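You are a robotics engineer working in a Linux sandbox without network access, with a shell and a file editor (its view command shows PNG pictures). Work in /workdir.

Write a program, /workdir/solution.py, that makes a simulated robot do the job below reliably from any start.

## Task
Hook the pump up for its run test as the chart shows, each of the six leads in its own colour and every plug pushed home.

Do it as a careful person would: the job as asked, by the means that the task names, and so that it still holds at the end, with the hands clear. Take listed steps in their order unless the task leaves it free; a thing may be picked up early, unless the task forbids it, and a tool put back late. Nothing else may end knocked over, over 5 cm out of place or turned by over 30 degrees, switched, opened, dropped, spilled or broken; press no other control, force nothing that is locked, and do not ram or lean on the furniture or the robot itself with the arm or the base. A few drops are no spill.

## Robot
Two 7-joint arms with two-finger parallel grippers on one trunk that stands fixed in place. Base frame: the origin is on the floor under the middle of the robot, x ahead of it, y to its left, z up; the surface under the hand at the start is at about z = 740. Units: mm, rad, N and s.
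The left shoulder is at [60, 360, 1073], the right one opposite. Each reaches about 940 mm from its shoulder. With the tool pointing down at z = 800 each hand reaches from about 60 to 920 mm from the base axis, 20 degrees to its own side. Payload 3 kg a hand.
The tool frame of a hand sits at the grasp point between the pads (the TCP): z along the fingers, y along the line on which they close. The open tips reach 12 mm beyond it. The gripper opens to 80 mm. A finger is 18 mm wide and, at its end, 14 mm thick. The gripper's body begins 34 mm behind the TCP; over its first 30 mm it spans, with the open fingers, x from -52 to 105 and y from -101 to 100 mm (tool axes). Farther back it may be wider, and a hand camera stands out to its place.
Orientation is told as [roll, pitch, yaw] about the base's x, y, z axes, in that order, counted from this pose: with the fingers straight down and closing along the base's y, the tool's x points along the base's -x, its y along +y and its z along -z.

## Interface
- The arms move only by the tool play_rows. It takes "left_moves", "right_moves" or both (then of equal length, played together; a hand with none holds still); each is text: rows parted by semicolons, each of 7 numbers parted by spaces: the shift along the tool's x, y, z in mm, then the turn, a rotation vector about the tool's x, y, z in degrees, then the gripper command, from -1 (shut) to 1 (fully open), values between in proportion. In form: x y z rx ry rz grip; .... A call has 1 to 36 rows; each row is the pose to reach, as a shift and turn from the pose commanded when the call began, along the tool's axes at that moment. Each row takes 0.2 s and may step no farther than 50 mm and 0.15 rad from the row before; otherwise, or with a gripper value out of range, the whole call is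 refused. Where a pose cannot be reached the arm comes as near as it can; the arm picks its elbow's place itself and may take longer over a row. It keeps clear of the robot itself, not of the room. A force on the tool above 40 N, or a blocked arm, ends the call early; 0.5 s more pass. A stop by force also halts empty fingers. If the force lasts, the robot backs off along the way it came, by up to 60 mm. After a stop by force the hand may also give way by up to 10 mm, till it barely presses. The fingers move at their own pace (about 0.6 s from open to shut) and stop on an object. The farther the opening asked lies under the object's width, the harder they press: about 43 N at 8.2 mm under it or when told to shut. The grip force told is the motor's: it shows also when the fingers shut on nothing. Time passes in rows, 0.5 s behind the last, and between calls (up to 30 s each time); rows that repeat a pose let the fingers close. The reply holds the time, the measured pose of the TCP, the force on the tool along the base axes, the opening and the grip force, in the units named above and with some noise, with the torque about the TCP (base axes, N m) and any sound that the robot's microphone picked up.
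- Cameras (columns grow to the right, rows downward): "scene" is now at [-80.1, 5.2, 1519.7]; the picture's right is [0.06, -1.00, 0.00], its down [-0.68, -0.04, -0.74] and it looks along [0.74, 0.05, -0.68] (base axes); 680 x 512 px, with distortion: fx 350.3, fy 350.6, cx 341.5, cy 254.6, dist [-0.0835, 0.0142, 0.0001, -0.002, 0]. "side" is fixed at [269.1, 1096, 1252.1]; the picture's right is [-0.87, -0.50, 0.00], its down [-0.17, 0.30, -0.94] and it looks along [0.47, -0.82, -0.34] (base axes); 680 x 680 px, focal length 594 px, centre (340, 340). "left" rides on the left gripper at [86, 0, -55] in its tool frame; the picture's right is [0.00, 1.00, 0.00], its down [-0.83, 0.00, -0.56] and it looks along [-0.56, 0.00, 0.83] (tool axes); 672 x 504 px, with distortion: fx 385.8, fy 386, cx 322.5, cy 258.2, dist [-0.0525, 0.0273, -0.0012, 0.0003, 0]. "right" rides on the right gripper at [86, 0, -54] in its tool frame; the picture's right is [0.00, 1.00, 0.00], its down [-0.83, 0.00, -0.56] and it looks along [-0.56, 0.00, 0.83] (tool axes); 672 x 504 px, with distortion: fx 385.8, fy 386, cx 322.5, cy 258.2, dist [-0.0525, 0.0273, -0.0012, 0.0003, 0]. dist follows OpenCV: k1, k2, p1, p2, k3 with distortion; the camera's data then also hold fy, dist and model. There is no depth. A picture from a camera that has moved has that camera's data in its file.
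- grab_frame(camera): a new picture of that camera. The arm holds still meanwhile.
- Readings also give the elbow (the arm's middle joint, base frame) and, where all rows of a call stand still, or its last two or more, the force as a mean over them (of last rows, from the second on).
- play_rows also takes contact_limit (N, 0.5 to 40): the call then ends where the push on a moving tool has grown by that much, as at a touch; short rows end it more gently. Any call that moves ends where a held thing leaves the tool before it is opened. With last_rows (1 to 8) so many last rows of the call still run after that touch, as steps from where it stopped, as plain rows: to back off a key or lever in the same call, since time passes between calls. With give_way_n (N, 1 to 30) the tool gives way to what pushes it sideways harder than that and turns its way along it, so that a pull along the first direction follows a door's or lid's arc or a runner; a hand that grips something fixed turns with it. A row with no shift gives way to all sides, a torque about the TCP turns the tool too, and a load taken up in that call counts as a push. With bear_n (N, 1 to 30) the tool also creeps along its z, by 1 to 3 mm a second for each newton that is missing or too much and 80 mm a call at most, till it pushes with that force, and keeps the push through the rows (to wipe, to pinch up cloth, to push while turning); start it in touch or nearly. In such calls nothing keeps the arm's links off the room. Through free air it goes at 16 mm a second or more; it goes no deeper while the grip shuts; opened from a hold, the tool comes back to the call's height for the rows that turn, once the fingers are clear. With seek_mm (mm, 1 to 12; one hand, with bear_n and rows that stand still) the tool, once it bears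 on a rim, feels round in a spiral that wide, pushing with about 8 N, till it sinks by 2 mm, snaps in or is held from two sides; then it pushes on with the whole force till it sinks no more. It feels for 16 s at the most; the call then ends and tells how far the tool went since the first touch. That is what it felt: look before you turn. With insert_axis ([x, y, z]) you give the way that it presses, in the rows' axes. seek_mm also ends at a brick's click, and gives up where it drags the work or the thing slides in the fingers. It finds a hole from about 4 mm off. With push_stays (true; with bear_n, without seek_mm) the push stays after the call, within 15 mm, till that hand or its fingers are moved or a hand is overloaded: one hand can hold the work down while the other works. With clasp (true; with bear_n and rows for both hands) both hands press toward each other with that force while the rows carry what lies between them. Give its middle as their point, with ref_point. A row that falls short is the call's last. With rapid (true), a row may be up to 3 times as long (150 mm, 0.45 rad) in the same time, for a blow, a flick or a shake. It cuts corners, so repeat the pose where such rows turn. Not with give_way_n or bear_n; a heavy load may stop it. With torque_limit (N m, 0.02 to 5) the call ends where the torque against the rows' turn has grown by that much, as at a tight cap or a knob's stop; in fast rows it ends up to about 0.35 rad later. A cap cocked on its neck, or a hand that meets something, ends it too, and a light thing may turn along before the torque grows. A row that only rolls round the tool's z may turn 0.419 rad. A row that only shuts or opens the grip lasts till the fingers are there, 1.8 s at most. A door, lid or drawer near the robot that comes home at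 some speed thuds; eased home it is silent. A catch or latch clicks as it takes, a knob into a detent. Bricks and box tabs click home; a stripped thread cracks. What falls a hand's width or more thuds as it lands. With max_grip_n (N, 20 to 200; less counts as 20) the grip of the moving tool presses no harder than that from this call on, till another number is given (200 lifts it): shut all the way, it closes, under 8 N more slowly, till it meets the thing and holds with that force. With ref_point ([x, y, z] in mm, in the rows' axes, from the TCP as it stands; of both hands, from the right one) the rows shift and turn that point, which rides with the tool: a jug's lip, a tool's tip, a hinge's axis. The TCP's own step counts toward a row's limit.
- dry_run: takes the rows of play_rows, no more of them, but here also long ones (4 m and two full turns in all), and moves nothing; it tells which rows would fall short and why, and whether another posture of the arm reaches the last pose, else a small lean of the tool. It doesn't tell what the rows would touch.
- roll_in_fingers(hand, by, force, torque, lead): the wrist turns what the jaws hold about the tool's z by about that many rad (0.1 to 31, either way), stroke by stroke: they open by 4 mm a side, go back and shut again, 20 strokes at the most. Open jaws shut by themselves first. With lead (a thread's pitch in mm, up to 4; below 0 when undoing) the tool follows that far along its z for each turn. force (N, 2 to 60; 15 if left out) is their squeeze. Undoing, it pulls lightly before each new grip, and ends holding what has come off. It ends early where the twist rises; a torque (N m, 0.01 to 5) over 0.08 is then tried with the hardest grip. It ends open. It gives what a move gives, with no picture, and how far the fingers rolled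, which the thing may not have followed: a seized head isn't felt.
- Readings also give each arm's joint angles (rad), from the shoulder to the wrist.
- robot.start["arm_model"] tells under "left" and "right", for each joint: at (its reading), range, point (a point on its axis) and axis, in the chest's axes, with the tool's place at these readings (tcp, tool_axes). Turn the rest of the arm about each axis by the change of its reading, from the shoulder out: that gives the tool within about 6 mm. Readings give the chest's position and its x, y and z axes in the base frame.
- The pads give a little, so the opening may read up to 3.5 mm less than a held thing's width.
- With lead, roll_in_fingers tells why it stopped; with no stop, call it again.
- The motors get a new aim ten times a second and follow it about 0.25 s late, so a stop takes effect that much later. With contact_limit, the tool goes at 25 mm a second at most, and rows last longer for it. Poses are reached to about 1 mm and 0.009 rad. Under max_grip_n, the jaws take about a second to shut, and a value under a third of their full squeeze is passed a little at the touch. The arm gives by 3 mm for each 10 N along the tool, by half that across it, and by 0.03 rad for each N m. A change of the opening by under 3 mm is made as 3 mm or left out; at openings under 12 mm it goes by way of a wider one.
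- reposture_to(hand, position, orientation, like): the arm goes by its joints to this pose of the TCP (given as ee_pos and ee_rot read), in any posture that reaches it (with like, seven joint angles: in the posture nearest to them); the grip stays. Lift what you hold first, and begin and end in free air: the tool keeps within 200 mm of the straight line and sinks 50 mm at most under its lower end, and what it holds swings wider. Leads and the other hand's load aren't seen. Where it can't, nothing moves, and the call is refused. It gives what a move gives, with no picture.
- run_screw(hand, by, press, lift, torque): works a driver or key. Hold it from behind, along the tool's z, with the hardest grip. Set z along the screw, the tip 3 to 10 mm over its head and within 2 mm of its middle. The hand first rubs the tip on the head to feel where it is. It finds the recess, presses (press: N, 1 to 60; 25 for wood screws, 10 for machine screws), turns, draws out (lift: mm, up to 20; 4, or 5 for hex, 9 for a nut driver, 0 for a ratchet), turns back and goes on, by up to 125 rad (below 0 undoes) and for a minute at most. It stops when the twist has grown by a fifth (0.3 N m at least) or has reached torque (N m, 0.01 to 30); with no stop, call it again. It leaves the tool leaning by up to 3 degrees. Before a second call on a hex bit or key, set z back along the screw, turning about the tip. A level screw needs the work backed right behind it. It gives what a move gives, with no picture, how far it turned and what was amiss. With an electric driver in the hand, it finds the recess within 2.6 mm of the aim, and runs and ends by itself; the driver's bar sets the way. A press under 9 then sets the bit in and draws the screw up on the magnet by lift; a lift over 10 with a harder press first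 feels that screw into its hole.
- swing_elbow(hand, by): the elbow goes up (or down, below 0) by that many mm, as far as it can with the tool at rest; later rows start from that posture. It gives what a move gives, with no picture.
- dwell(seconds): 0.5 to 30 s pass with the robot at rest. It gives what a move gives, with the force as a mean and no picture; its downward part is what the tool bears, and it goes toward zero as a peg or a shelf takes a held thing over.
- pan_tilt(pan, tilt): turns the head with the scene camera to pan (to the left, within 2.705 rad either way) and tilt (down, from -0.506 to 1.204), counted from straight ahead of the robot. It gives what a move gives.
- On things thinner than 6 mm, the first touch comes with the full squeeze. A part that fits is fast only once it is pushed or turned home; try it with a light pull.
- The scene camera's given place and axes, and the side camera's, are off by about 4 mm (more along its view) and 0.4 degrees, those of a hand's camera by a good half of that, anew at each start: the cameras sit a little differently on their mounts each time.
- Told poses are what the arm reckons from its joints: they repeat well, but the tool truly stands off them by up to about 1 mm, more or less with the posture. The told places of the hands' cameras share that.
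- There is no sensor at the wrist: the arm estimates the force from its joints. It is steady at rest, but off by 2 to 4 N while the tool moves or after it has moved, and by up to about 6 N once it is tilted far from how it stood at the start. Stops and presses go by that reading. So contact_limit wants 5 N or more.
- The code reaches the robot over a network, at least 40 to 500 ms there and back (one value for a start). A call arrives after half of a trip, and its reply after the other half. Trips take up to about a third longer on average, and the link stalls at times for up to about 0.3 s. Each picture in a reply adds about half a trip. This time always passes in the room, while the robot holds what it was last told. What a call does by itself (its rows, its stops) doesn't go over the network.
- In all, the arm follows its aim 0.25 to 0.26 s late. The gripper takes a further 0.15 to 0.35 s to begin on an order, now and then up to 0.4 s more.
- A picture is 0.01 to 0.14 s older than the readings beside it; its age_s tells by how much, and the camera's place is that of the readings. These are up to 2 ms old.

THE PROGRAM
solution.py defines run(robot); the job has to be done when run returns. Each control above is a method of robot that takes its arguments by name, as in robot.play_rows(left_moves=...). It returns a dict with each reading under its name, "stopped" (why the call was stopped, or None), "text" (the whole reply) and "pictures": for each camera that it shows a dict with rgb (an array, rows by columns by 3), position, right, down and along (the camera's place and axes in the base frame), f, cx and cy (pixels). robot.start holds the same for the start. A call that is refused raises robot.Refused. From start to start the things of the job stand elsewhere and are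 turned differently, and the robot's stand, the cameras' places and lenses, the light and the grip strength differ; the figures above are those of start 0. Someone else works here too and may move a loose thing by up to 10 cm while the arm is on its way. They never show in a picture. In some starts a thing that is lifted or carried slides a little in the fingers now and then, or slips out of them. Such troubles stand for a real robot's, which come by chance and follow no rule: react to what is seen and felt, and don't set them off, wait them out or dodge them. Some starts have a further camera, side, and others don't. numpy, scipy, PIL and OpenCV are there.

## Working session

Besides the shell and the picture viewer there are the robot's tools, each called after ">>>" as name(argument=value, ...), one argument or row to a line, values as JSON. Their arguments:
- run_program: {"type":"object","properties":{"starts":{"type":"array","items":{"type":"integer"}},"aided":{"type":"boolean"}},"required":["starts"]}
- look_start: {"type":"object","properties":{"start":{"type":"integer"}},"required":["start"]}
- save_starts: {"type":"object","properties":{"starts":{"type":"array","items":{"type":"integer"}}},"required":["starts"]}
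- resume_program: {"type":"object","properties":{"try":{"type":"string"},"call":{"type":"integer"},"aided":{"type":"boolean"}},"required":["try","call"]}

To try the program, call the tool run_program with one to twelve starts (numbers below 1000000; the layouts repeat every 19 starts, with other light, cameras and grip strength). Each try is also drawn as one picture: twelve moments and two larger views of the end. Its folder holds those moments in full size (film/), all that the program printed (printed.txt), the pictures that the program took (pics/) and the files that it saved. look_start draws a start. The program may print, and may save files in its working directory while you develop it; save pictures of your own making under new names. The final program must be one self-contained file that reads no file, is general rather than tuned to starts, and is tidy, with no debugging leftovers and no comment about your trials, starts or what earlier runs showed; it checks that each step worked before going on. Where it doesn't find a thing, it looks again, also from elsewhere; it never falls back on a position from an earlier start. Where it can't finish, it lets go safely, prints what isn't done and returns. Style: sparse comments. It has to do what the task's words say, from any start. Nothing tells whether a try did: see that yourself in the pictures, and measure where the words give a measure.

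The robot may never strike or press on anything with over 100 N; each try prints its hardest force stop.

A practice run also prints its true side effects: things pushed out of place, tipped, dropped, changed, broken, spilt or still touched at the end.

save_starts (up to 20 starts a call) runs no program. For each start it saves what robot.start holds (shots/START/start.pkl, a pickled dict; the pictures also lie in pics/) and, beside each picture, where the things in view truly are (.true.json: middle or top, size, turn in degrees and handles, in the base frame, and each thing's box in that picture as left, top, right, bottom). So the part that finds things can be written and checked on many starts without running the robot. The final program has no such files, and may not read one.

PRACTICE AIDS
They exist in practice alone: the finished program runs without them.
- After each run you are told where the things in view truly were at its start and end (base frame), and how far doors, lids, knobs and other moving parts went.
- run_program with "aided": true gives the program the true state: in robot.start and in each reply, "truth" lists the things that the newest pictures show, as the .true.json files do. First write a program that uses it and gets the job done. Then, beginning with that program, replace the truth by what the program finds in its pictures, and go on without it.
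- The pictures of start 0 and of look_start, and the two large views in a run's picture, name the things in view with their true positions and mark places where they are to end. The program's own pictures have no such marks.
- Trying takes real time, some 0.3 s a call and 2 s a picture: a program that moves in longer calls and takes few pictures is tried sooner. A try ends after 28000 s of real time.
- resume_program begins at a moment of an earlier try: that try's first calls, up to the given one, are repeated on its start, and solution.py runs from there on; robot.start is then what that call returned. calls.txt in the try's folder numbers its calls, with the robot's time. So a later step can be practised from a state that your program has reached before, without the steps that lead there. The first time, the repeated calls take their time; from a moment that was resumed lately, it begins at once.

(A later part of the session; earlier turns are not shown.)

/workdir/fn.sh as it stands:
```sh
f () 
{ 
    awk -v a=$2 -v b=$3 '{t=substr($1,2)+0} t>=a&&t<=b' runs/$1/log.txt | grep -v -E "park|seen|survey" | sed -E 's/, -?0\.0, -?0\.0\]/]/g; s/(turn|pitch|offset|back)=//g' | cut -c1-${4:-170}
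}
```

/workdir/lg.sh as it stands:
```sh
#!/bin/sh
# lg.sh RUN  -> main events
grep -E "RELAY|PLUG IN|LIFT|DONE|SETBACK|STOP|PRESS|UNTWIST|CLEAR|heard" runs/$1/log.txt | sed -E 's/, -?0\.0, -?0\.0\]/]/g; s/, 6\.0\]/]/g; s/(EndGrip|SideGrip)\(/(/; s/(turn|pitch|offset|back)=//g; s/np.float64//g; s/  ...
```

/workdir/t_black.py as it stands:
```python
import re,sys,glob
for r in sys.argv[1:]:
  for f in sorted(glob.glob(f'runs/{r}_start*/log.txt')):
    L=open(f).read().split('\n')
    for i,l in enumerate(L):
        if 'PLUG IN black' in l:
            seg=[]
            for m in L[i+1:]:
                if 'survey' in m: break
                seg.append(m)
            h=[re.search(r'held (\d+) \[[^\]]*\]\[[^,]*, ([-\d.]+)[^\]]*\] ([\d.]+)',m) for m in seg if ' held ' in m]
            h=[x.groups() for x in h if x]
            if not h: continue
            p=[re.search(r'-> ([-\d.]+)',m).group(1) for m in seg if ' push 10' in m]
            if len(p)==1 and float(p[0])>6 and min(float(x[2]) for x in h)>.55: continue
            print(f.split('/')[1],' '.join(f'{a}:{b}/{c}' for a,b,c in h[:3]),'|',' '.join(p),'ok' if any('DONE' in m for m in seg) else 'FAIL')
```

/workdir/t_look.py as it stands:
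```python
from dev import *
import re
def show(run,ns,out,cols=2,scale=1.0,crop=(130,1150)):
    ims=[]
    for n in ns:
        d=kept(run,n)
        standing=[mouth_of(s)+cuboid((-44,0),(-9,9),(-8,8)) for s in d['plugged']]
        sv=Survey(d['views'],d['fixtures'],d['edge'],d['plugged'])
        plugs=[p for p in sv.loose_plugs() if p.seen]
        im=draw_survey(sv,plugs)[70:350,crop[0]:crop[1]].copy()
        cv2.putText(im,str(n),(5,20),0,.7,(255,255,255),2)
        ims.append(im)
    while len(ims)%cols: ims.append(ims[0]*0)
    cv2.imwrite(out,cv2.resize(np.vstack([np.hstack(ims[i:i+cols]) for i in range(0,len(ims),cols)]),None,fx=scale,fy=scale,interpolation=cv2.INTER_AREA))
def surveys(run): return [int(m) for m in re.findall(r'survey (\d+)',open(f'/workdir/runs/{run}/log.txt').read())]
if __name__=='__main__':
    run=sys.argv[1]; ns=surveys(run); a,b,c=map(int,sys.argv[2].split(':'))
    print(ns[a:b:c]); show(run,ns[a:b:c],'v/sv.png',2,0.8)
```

```bash
cd /workdir; for s in 15 16 17 21 30 37 25; do echo == $s; ./lg.sh 023_start$s 190 | grep -E "SETBACK|STOP|UNTWIST|CLEAR|heard|PRESS|LIFT"; done
```

```text
== 15
[570s c315]    STOP stopped in row 3 (left hand): the force on the tool passed its limit at 50 N
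[739s c409] PRESS pump Z2 15.50 1
[787s c440] PRESS tester COM 15.50 1
== 16
[88s c64]    STOP stopped in row 7 (right hand): the held thing left the tool
[90s c64] SETBACK stopped in row 7 (right hand): the held thing left the tool
[284s c183]    STOP stopped in row 3 (right hand): the force on the tool passed its limit at 40 N
[299s c192] UNTWIST left [-121.3, 233.9, 274.4][179.8, 15.2, 179.6] [-0.731, 0.576, 0.955, 1.641, -0.419, 1.442, 0.314]
[410s c260]    STOP stopped in row 4 (right hand): the held thing left the tool
[412s c260] SETBACK stopped in row 4 (right hand): the held thing left the tool
== 17
[194s c124] UNTWIST right [-121.1, -235.0, 274.8][-179.8, 15.0, 179.9] [-0.496, 0.689, 1.004, 1.529, -0.454, 1.475, 0.559]
[214s c136] SETBACK the plug isn't where it was seen
[342s c203]    STOP stopped in row 1 (right hand): the force on the tool passed its limit at 40 N
[362s c213] SETBACK the plug sat badly in the fingers
[449s c259] UNTWIST right [-122.7, -235.8, 274.6][180.0, 14.8, 179.8] [0.986, 0.653, -0.956, 1.538, 0.543, 1.499, -0.054]
[803s c468] SETBACK the fingers didn't close on the plug
[875s c498] UNTWIST left [-121.5, 234.6, 276.1][180.0, 14.9, 179.9] [-0.714, 0.644, 1.058, 1.623, -0.475, 1.463, 0.44]
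== 21
[99s c84] SETBACK the fingers didn't close on the plug
[343s c246]    STOP stopped in row 7 (right hand): the force on the tool passed its limit at 40 N
[464s c322]    STOP stopped in row 6 (right hand): the held thing left the tool
[465s c322] SETBACK stopped in row 6 (right hand): the held thing left the tool
== 30
[206s c159] UNTWIST right [-172.8, -419.7, 284.8][-179.9, 8.2, -180.0] [0.709, 0.225, -0.859, 1.969, 0.161, 1.173, -0.225]
[382s c269] SETBACK the plug sat badly in the fingers
[397s c274] UNTWIST right [-172.8, -419.9, 283.8][179.7, 8.0, 179.8] [0.749, 0.237, -0.904, 1.97, 0.183, 1.171, -0.234]
[750s c508] UNTWIST left [-123.0, 236.2, 276.0][179.9, 14.7, -179.8] [1.028, 0.705, -1.108, 1.581, 0.609, 1.522, -0.18]
== 37
[693s c399] UNTWIST right [-122.6, -234.2, 278.3][179.6, 14.6, -179.7] [0.543, 0.728, -1.08, 1.532, 0.506, 1.491, -0.592]
[711s c414] LIFT red right pinch [-224.9, 148.7, 12.0][-30.2, -0.0, 180.0] 450 of 466 + 41.00 to [-192.0, 324.0][84.0] via [-264.8, 156.8, 52.0][-30.2, -0.0, 180.0] [-264.8, 156.8, 126.0][-3
[796s c447] UNTWIST right [-122.5, -233.7, 273.9][-180.0, 14.4, 180.0] [0.534, 0.714, -1.058, 1.545, 0.496, 1.471, -0.59]
== 25
[252s c182] UNTWIST right [-173.8, -419.2, 284.7][-180.0, 7.9, 179.9] [0.93, 0.239, -1.004, 1.991, 0.208, 1.168, -0.175]
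[630s c432] SETBACK the plug sat badly in the fingers
[643s c437] UNTWIST right [-172.1, -419.2, 283.8][-180.0, 8.1, 179.9] [0.761, 0.204, -0.82, 1.983, 0.155, 1.166, -0.136]
```

```bash
cd /workdir; . ./fn.sh; f 023_start29 900 1112 330 | cut -c1-330 | head -50; grep -n -E "^ *70[0-9]" runs/023_start29/calls.txt | cut -c1-400; python3 t_look.py 023_start29 17:40:1
```

```text
[907s c596]    dry: left hand would fall short: row 17 (row 17: the arm is stretched; short by 18.0 mm and 0.0 rad; no clear posture reaches the last pose from here)
[907s c603] RELAY  white right [-152.3, -166.2, 6.0][-133.3] to [-165.0, -324.0, 6.0][-84.0] EndGrip(90, 30, 4)
[913s c606] close 68 [-152.4, -166.0, 6.0][-133.2, 0.5, 10.1] 0.99 [-0.0, -0.2, -0.0]
[920s c609] touch -0.13 [-155.5, -163.1, 21.2][136.8, -30.0, 180.0]
[920s c610]    STOP stopped in row 1 (right hand): the force on the tool passed its limit at 43 N (the readings are from after the stop); the commanded pose is now the measured one
[922s c610] took EndGrip(90, 30, 4) rest -0.13 z 0.57 gap 9.20 above
[922s c610] SETBACK the fingers didn't close on the plug
[942s c629] RELAY  white right [-143.0, -172.9, 6.0][-126.4] to [-165.0, -324.0, 6.0][-84.0] EndGrip(90, 30, 4)
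[948s c632] close 70 [-143.0, -173.1, 6.2][-126.2, -0.0, 5.9] 0.90 [0.1, 0.1, 0.2]
[953s c634] touch 0.08 [-146.3, -170.6, 21.4][143.8, -30.0, -180.0]
[955s c635] took EndGrip(90, 30, 4) rest 0.08 z -0.12 gap 26.80 above
[961s c636] SETBACK stopped in row 10 (right hand): the force on the tool changed by as much as was asked; the commanded pose now lies on the row's line, as far along as the tool got
[989s c644] UNTWIST right [-123.5, -235.0, 276.4][-179.6, 15.2, 179.7] [-0.784, 1.164, 1.566, 1.545, -0.976, 1.765, 0.778]
[1006s c661] RELAY  white right [-151.5, -245.3, 6.0][-112.3] to [-165.0, -324.0, 6.0][-84.0] EndGrip(90, 30, 4)
[1012s c664] close 72 [-151.7, -245.5, 6.3][-111.3, -0.3, 4.1] 0.97 [0.3, -0.1, 0.3]
[1018s c666] touch -1.41 [-155.6, -244.0, 21.5][158.7, -30.0, 180.0]
[1019s c667] took EndGrip(90, 30, 4) rest -1.41 z -1.41 gap 26.80 
[1023s c668] SETBACK stopped in row 6 (right hand): the force on the tool changed by as much as was asked; the commanded pose now lies on the row's line, as far along as the tool got
[1051s c676] UNTWIST right [-124.5, -234.1, 276.1][-179.5, 15.0, 179.9] [-0.787, 1.147, 1.553, 1.553, -0.963, 1.751, 0.773]
[1070s c691] LIFT white right pinch [-120.7, -183.5, 14.3][-86.5, -20.0, 180.0] 223 of 274 + 0 to [-165.0, -324.0, 6.0][-84.0] via [-120.7, -183.5, 54.3][-86.5, -20.0, 180.0] [-120.7, -183.5, 122.3][-86.5, -20.0, 180.0] [-123.1, -209.4, 89.2][-54.0, -20.0, 180.0] [-137.8, -206.0, 70.8][-54.0, -20.0, 180.0] [-148.5, -201.8, 29.0]
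[1077s c694] cord 74 0.40 3
[1085s c698] pinched 1.11 3.10
[1098s c702] SETBACK a hand fell short of its aim
[1098s c703]    STOP stopped in row 1 (right hand): the force on the tool passed its limit at 45 N (the readings are from after the stop); the commanded pose is now the measured one
[1110s c706] SETBACK row 2 steps farther than a row can; nothing moved
[1110s c706] SETBACK row 2 steps farther than a row can; nothing moved
[1110s c706] SETBACK row 2 steps farther than a row can; nothing moved
[1110s c706] SETBACK row 2 steps farther than a row can; nothing moved
[1110s c706] SETBACK row 2 steps farther than a row can; nothing moved
[1110s c706] SETBACK row 2 steps farther than a row can; nothing moved
[1110s c706] SETBACK row 2 steps farther than a row can; nothing moved
[1110s c706] SETBACK row 2 steps farther than a row can; nothing moved
[1110s c706] SETBACK row 2 steps farther than a row can; nothing moved
[1110s c706] SETBACK row 2 steps farther than a row can; nothing moved
[1110s c706] SETBACK row 2 steps farther than a row can; nothing moved
[1110s c706] SETBACK row 2 steps farther than a row can; nothing moved
[1110s c706] SETBACK row 2 steps farther than a row can; nothing moved
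[1110s c706] SETBACK row 2 steps farther than a row can; nothing moved
[1110s c706] SETBACK row 2 steps farther than a row can; nothing moved
[1110s c706] SETBACK row 2 steps farther than a row can; nothing moved
[1110s c706] SETBACK row 2 steps farther than a row can; nothing moved
[1110s c706] SETBACK row 2 steps farther than a row can; nothing moved
[1110s c706] SETBACK row 2 steps farther than a row can; nothing moved
[1110s c706] SETBACK row 2 steps farther than a row can; nothing moved
[1110s c706] SETBACK row 2 steps farther than a row can; nothing moved
[1110s c706] SETBACK row 2 steps farther than a row can; nothing moved
[1110s c706] SETBACK row 2 steps farther than a row can; nothing moved
[1110s c706] SETBACK row 2 steps farther than a row can; nothing moved
[1110s c706] SETBACK row 2 steps farther than a row can; nothing moved
[1110s c706] SETBACK row 2 steps farther than a row can; nothing moved
700:700 1096.3 s play_rows
701:701 1097.7 s play_rows
702:702 1098.5 s play_rows
703:703 1099.5 s play_rows
704:704 1100.9 s play_rows
705:705 1104.3 s play_rows
706:706 1110.0 s play_rows
[45, 49, 53, 57, 61, 63, 67, 69, 71, 73]
```

View /workdir/v/sv.png

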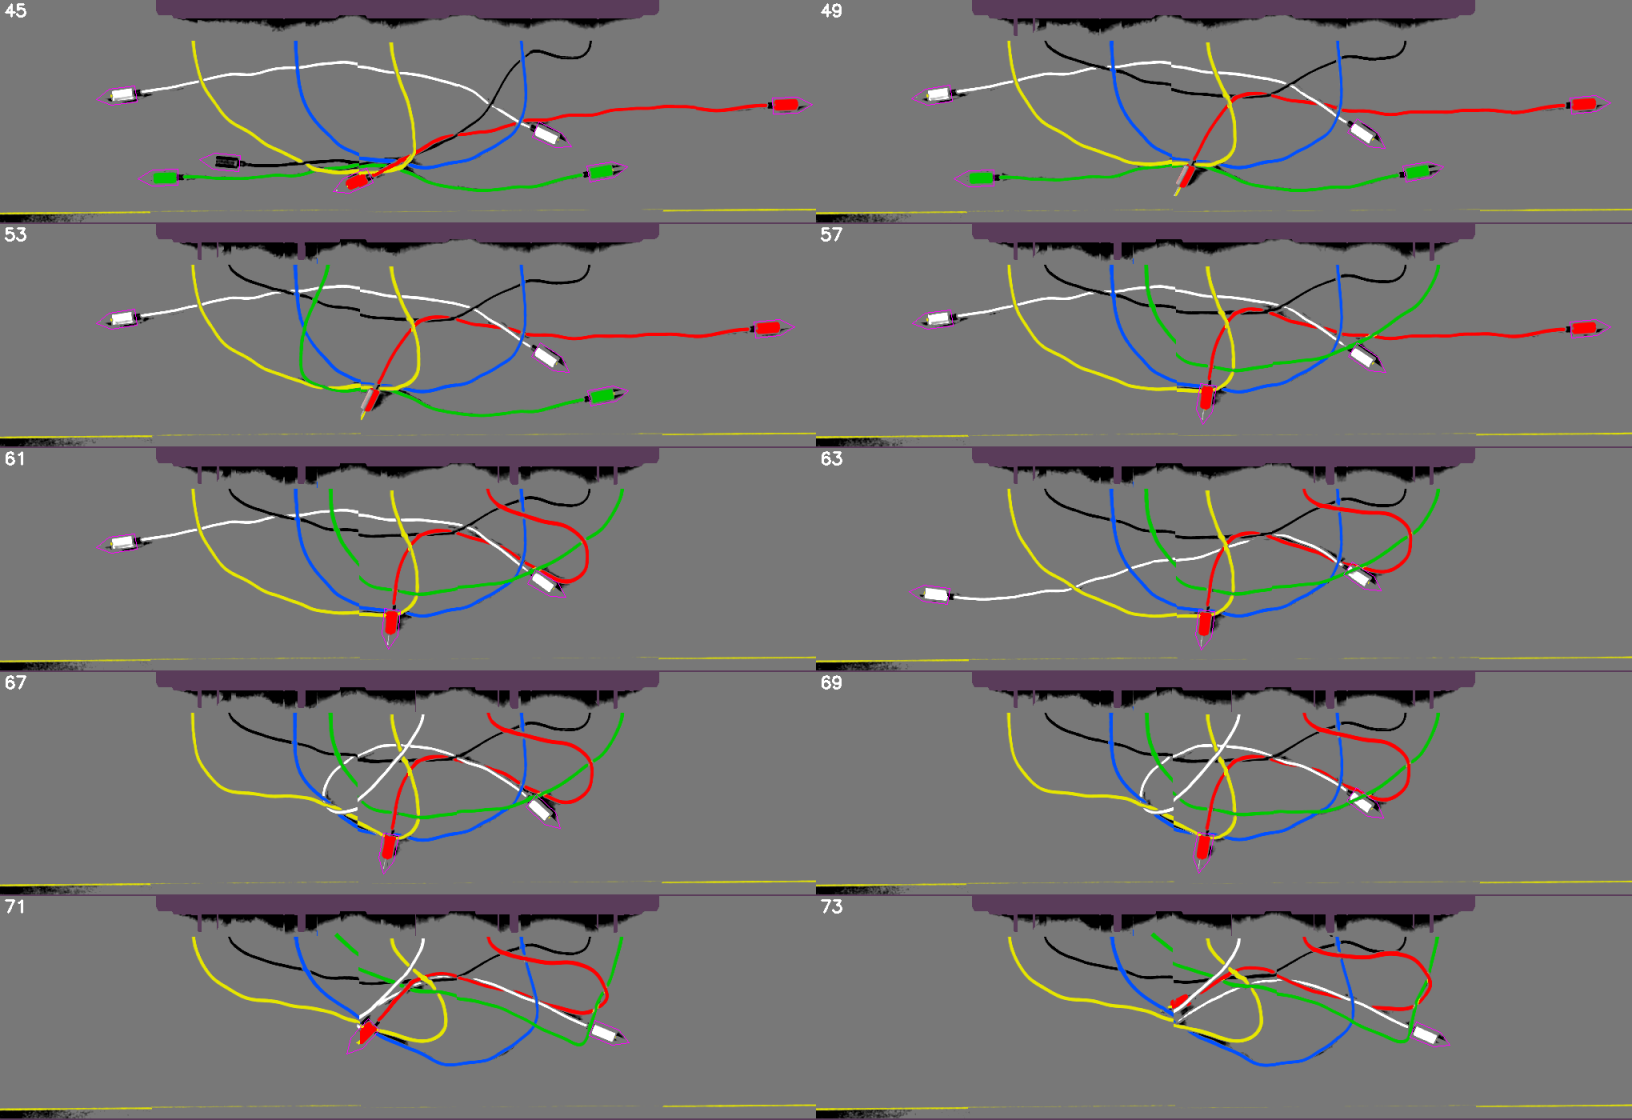

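View /workdir/runs/023_start29/film.png

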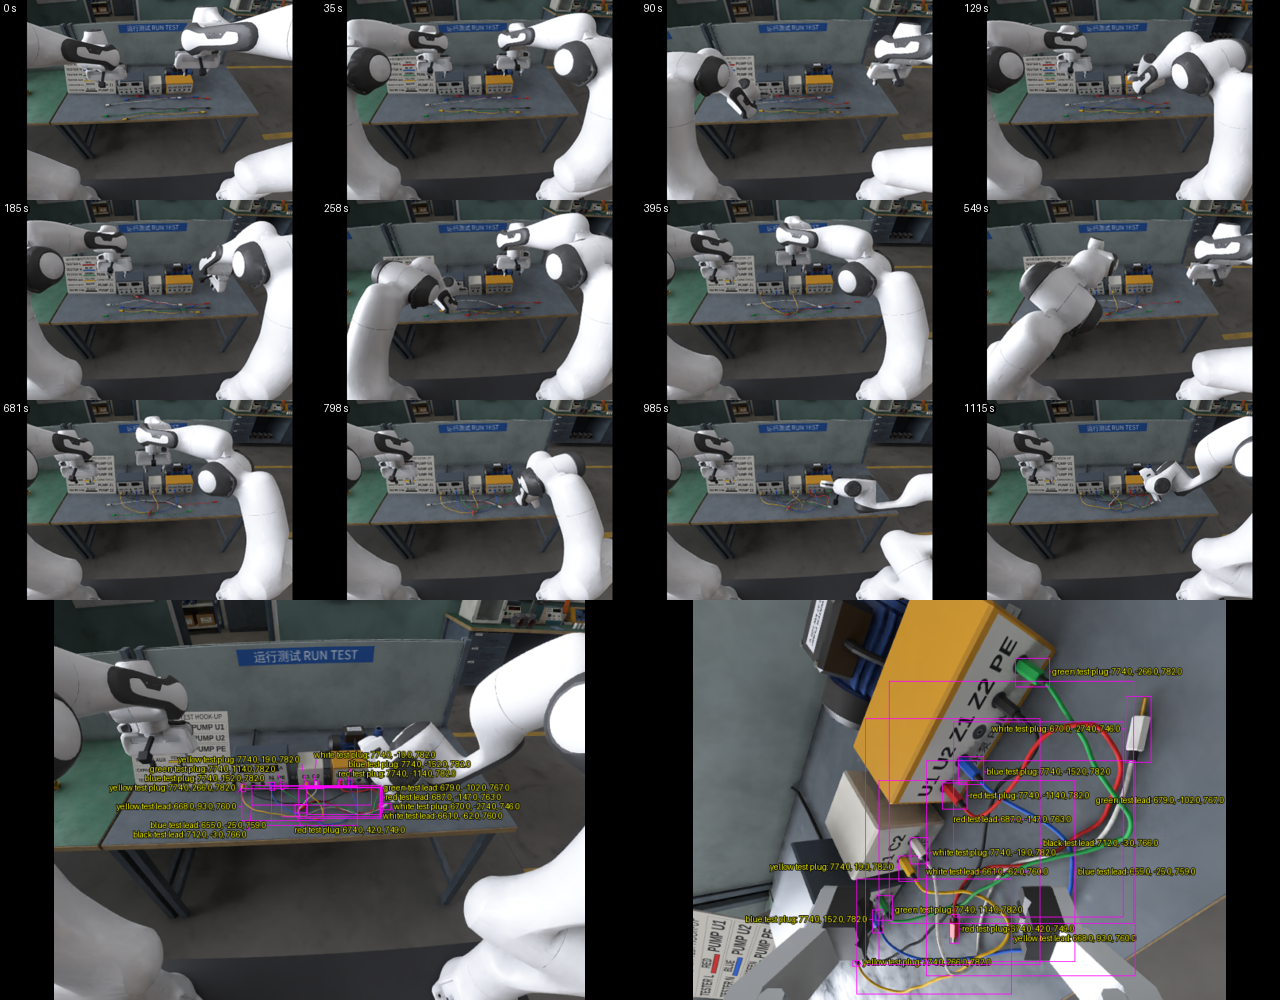

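```bash
cd /workdir; cat t_rank.py; python3 t_rank.py 023_start29 5:17:1
```

```text
from t_fake import *
from t_look import surveys
from t_pred import px
run=sys.argv[1]; a,b,c=map(int,sys.argv[2].split(':')); ims=[]
for n in surveys(run)[a:b:c]:
    j=job_at(run,n); j.tries.clear()
    im=draw_survey(j.room.survey,[])[70:350].copy()
    ch=j.choices(); best={}
    for r,act,p in ch: best.setdefault(p.socket,(r,act,p))
    for r,act,p in best.values():
        t=f'{r:.1f}'+('' if act.__name__=='plug_in' else 'R')+('c' if p.grip and p.crowded else '')+('!' if p.seen and j.room.covered(p) else '')
        q=px(p.pose.p); cv2.putText(im,t,(int(q[0])-20,int(q[1])-10),0,.55,(255,0,255),2)
    for r,act,p in ch[:1]:
        if act.__name__=='plug_in': cv2.polylines(im,[px(p.foreseen()[0])],False,(255,0,255),2)
    im=im[:,100:1180].copy(); cv2.putText(im,str(n),(5,20),0,.7,(255,255,255),2); ims.append(im)
while len(ims)%2: ims.append(ims[0]*0)
cv2.imwrite('v/a.png',cv2.resize(np.vstack([np.hstack(ims[i:i+2]) for i in range(0,len(ims),2)]),None,fx=.8,fy=.8,interpolation=cv2.INTER_AREA))
```

View /workdir/v/a.png

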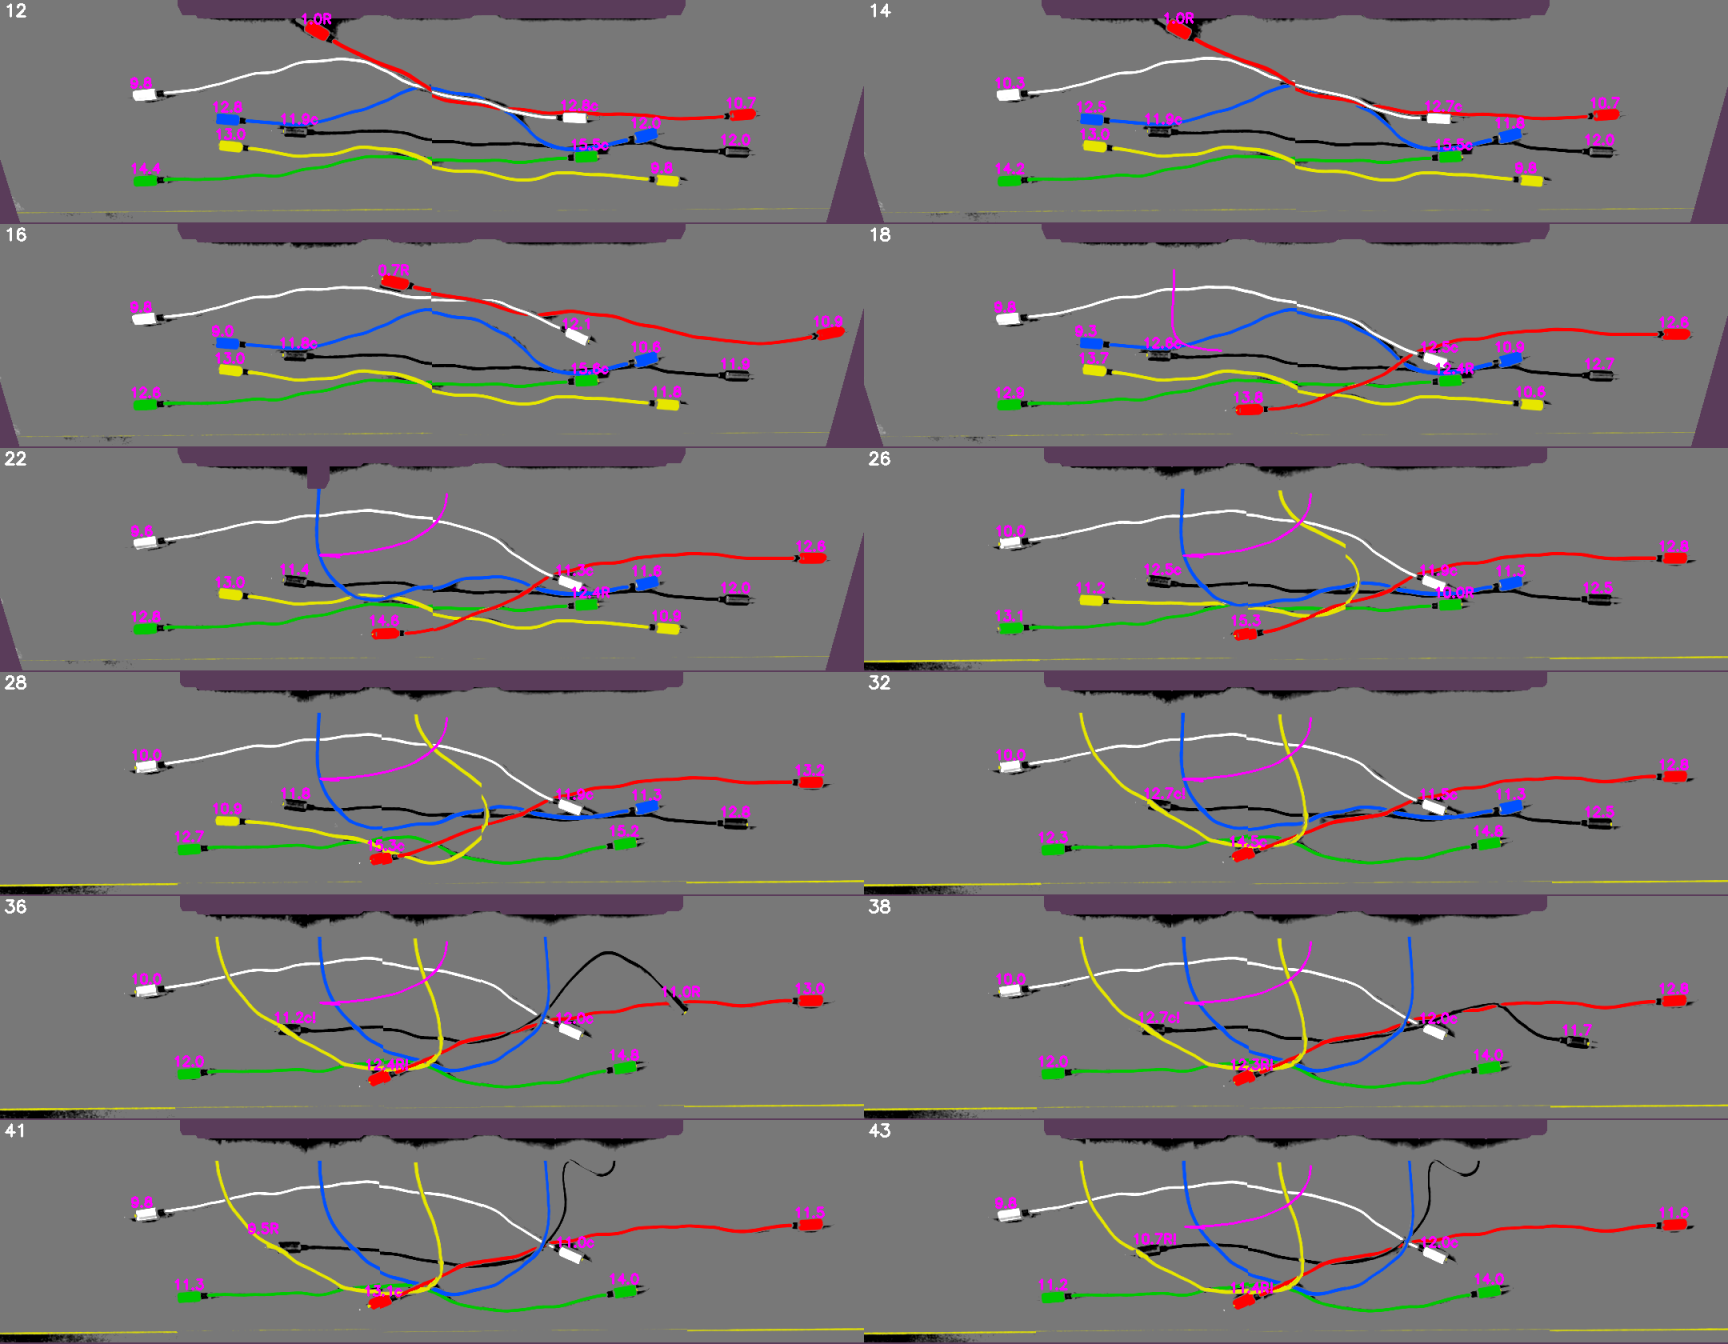

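```bash
cd /workdir; . ./fn.sh; f 023_start15 535 585 150 | grep -v dry; echo; f 023_start16 66 90 150| grep -v dry;  echo; f 023_start16 262 290 150| grep -v dry; echo; f 023_start16 388 412 150| grep -v dry; echo; f 023_start17 325 362 150| grep -v dry; echo; f 023_start21 320 350 150| grep -v dry; echo; f 023_start21 440 466 150| grep -v dry
```

```text
[538s c297] close 45 [-159.6, 214.5, 6.6][96.6, 0.5, 0.4] 0.86 [1.8, -1.7, 0.6]
[545s c299] touch 0.24 [-158.3, 203.6, 14.9][-83.4, -33.0, 180.0]
[546s c300] took SideGrip(0, 33, 11) rest 0.24 z 0.34 gap 12.30 
[552s c302] mouth [-0.0, -0.0, 0.4] 1.00 F [1.2, -0.5, -0.8]
[561s c310] held 46 [-42.5, 227.8, 51.5][-0.2, 0.1, 60.2] 0.76 gap 10.80 
[563s c311] tip [-3.2, -0.9, 0.4] allowed 19.15 pitch 32.72
[565s c312] push 10.50 9 -> 5.50 F 1.70 snap False
[568s c313] bear 9 {} -> 7.98 F 9.20 [-7.4, -3.4, 1.3] snap False
[570s c314] push 20.50 30 -> 8.92 F 33.80 snap False
[570s c315]    STOP stopped in row 3 (left hand): the force on the tool passed its limit at 50 N (the readings are from after the stop); the commanded
[572s c315] bear 24 {} -> 12.36 F 1.80 [-0.0, -2.1, -1.5] snap False
[576s c318] regrip 12.36 11.20 [-0.1, -0.2, 0.5]
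[579s c320] push 20.50 30 -> 13.45 F 21.80 snap False
[582s c321] bear 30 {'give_way_n': 2} -> 17.68 F 28.80 [-29.5, -1.6, 2.0] snap True

[73s c56] RELAY  green right [-68.5, -113.4, 6.0][-96.7] to [-174.0, -84.0, 6.0][-84.0] EndGrip(90, 30, 4)
[81s c60] close 7 [-67.8, -112.1, 6.4][-97.2, 0.3, -4.7] 1.00 [-1.3, 0.5, 0.4]
[87s c62] touch -0.42 [-72.0, -111.6, 21.6][172.8, -30.0, 180.0]
[88s c63] took EndGrip(90, 30, 4) rest -0.42 z 0.28 gap 26.90 
[88s c64]    STOP stopped in row 7 (right hand): the held thing left the tool; the commanded pose is now the measured one
[90s c64] SETBACK stopped in row 7 (right hand): the held thing left the tool; the commanded pose is now the measured one

[264s c172] touch 0.44 [-192.9, -389.4, 14.8][90.6, -29.0, 180.0]
[265s c173] took SideGrip(0, 29, 8) rest 0.44 z 0.44 gap 12.60 
[272s c175] mouth [-0.0, -0.6, -0.2] 1.00 F [-0.1, -0.9, -0.9]
[272s c175] held 23 [-93.5, -38.1, 53.9][-0.5, 2.1, 25.4] 0.79 gap 11.20 
[276s c178] held 24 [-39.0, 18.8, 41.6][0.3, 0.3, 25.3] 0.80 gap 11.20 
[277s c179] tip [-3.8, -0.3, -0.3] allowed 21.51 pitch 26.87
[280s c180] push 10.50 9 -> 4.49 F -1.50 snap False
[282s c181] bear 9 {} -> 8.73 F 10.20 [-8.5, -2.5, 0.9] snap False
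[284s c182] push 20.50 30 -> 12.90 F 28.58 snap False
[284s c183]    STOP stopped in row 3 (right hand): the force on the tool passed its limit at 40 N (the readings are from after the stop); the commande
[285s c183] bear 24 {} -> 14.45 F 3.90 [-2.2, -1.4, -0.2] snap False
[289s c186] regrip 13.50 11.60 [-0.2, 0.2, -0.1]

[390s c247] close 31 [-119.4, -250.6, 6.1][-79.9, 0.1, 1.4] 1.00 [-1.5, 0.7, 0.1]
[396s c250] touch 3.78 [-119.4, -250.6, 14.4][-79.9, -22.0, 180.0]
[402s c255] close 32 [-119.3, -250.1, 6.3][-79.8, -0.1, 0.8] 1.00 [-0.5, 0.2, 0.1]
[409s c258] touch 3.68 [-119.3, -250.1, 14.4][-79.8, -22.0, 180.0]
[410s c259] took SideGrip(180, 22, 0) rest 3.68 z 3.58 gap 12.60 
[410s c260]    STOP stopped in row 4 (right hand): the held thing left the tool; the commanded pose is now the measured one
[412s c260] SETBACK stopped in row 4 (right hand): the held thing left the tool; the commanded pose is now the measured one

[326s c193] DONE pump Z1 True
[329s c197] PLUG IN blue pump U2 right [-152.0, -303.5, 6.0][-54.4] SideGrip(0, 29, 8) 
[336s c200] close 26 [-153.4, -302.0, 7.0][-53.8, -0.0, 0.2] 0.74 [-2.0, -0.2, 1.0]
[342s c202] touch 0.73 [-158.1, -295.5, 14.8][126.2, -29.0, -180.0]
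[342s c203]    STOP stopped in row 1 (right hand): the force on the tool passed its limit at 40 N (the readings are from after the stop); the commande
[343s c203] took SideGrip(0, 29, 8) rest 0.73 z 0.83 gap 12.60 
[347s c205] mouth [-0.0, 0.1, 0.6] 1.00 F [-1.6, -1.7, -1.2]
[347s c205] held 27 [-91.4, -210.1, 58.2][1.4, 12.3, 31.3] 0.28 gap 10.70 
[362s c213] SETBACK the plug sat badly in the fingers

[321s c233] close 29 [-120.0, -330.7, 7.9][-86.8, 0.3, 1.1] 0.97 [-2.9, -2.8, 1.9]
[326s c235] touch 2.14 [-120.5, -322.7, 14.8][93.2, -29.0, 180.0]
[328s c236] took SideGrip(0, 29, 8) rest 2.14 z 2.14 gap 12.80 
[332s c238] mouth [-0.0, 3.0, 1.2] 1.00 F [0.6, 3.0, 3.1]
[332s c238] held 30 [-93.3, -208.3, 55.9][-0.5, 0.0, -0.4] 0.81 gap 12.80 
[336s c241] held 31 [-38.0, -148.9, 43.4][-0.0, 0.1, -1.0] 0.72 gap 12.80 
[337s c242] tip [-3.4, -0.7, 0.3] allowed 20.93 pitch 28.48
[338s c243] push 10.50 9 -> 1.34 F -2.40 snap False
[341s c244] bear 9 {} -> 5.48 F 10.12 [-9.5, -0.6, 3.1] snap False
[343s c245] push 20.50 30 -> 12.09 F 27.32 snap False
[343s c246]    STOP stopped in row 7 (right hand): the force on the tool passed its limit at 40 N (the readings are from after the stop); the commande
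[345s c246] bear 24 {} -> 15.17 F -0.22 [0.8, 2.9, -0.0] snap False
[348s c249] regrip 13.50 13.00 [-2.9, -2.1, 0.3]
[350s c251] push 20.50 30 -> 14.79 F 16.04 snap True

[440s c305] bear 30 {'give_way_n': 2} -> 20.29 F 22.69 [-22.2, 2.1, 1.6] snap True
[444s c309] DONE capacitor C2 True
[447s c313] PLUG IN white pump Z1 right [-137.9, -124.0, 6.0][-79.1] SideGrip(0, 29, 8) 
[456s c317] close 42 [-139.6, -121.6, 8.1][-79.2, 0.1, 1.0] 1.00 [-2.8, -1.3, 2.1]
[462s c320] touch 2.54 [-141.1, -113.7, 14.8][100.8, -29.0, 180.0]
[464s c321] took SideGrip(0, 29, 8) rest 2.54 z 2.64 gap 12.70 
[464s c322]    STOP stopped in row 6 (right hand): the held thing left the tool; the commanded pose is now the measured one
[465s c322] SETBACK stopped in row 6 (right hand): the held thing left the tool; the commanded pose is now the measured one
```

```bash
cd /workdir; python3 - <<'E'
import re,glob
for f in sorted(glob.glob('runs/023_*/log.txt')):
    L=open(f).read().split('\n'); cur=None; out=[]
    for l in L:
        if 'PLUG IN' in l or 'RELAY' in l: cur=[l.split()[0], 'P' if 'PLUG' in l else 'R', re.search(r'(red|blue|green|yellow|white|black)',l).group(1)]; t=[]
        if '] touch ' in l: t.append(l.split()[3])
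        if cur and ('DONE' in l or 'SETBACK' in l or 'survey' in l):
            if len(t)>1: out.append(' '.join(cur+t+[l.split('] ')[1][:22]]))
            cur=None
    print(f.split('/')[1],' | '.join(out))
E
python3 t_black.py 023
```

```text
023_start15 [229s P white 2.94 -0.06 DONE pump Z1 True | [345s P blue 3.54 -0.16 DONE pump U2 True
023_start16 [164s P white 3.74 3.74 DONE pump Z1 True | [314s P blue 3.34 0.24 DONE pump U2 True | [378s R red 3.78 3.68 SETBACK stopped in row | [544s P green 3.34 0.64 DONE pump PE True | [646s P red 3.64 3.44 DONE pump U1 True | [783s R black 3.90 4.00 survey 65 1 loose 11 i
023_start17 [458s P blue 3.45 0.35 DONE tester N True | [726s P black 4.24 4.04 DONE pump Z2 True
023_start21 [257s P yellow 5.74 5.84 5.54 DONE capacitor C1 True | [357s P red 2.64 2.54 DONE pump U1 True | [566s P black 4.44 4.54 DONE tester COM None | [686s P green 2.74 2.64 DONE pump PE True | [732s P blue 4.24 3.44 DONE tester N True
023_start25 [160s P white 3.44 0.54 DONE capacitor C2 True | [259s P black 3.15 0.25 DONE tester COM True | [347s P blue 3.74 3.64 DONE pump U2 True | [494s P yellow 3.75 0.25 DONE tester AUX True | [579s P green 4.14 4.24 SETBACK the plug sat b
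023_start29 [615s P black 3.75 3.65 DONE tester COM True
023_start30 [457s P black 4.11 0.61 DONE tester COM True | [511s P yellow 3.24 0.74 DONE tester AUX True
023_start37 [340s P yellow 3.53 0.53 DONE capacitor C1 True | [436s P green 3.74 3.94 DONE pump PE True
023_start15 46:0.1/0.76 | 5.50 ok
023_start21 51:-0.9/0.80 | 3.42 ok
023_start30 39:-1.0/0.64 | 4.46 ok
```

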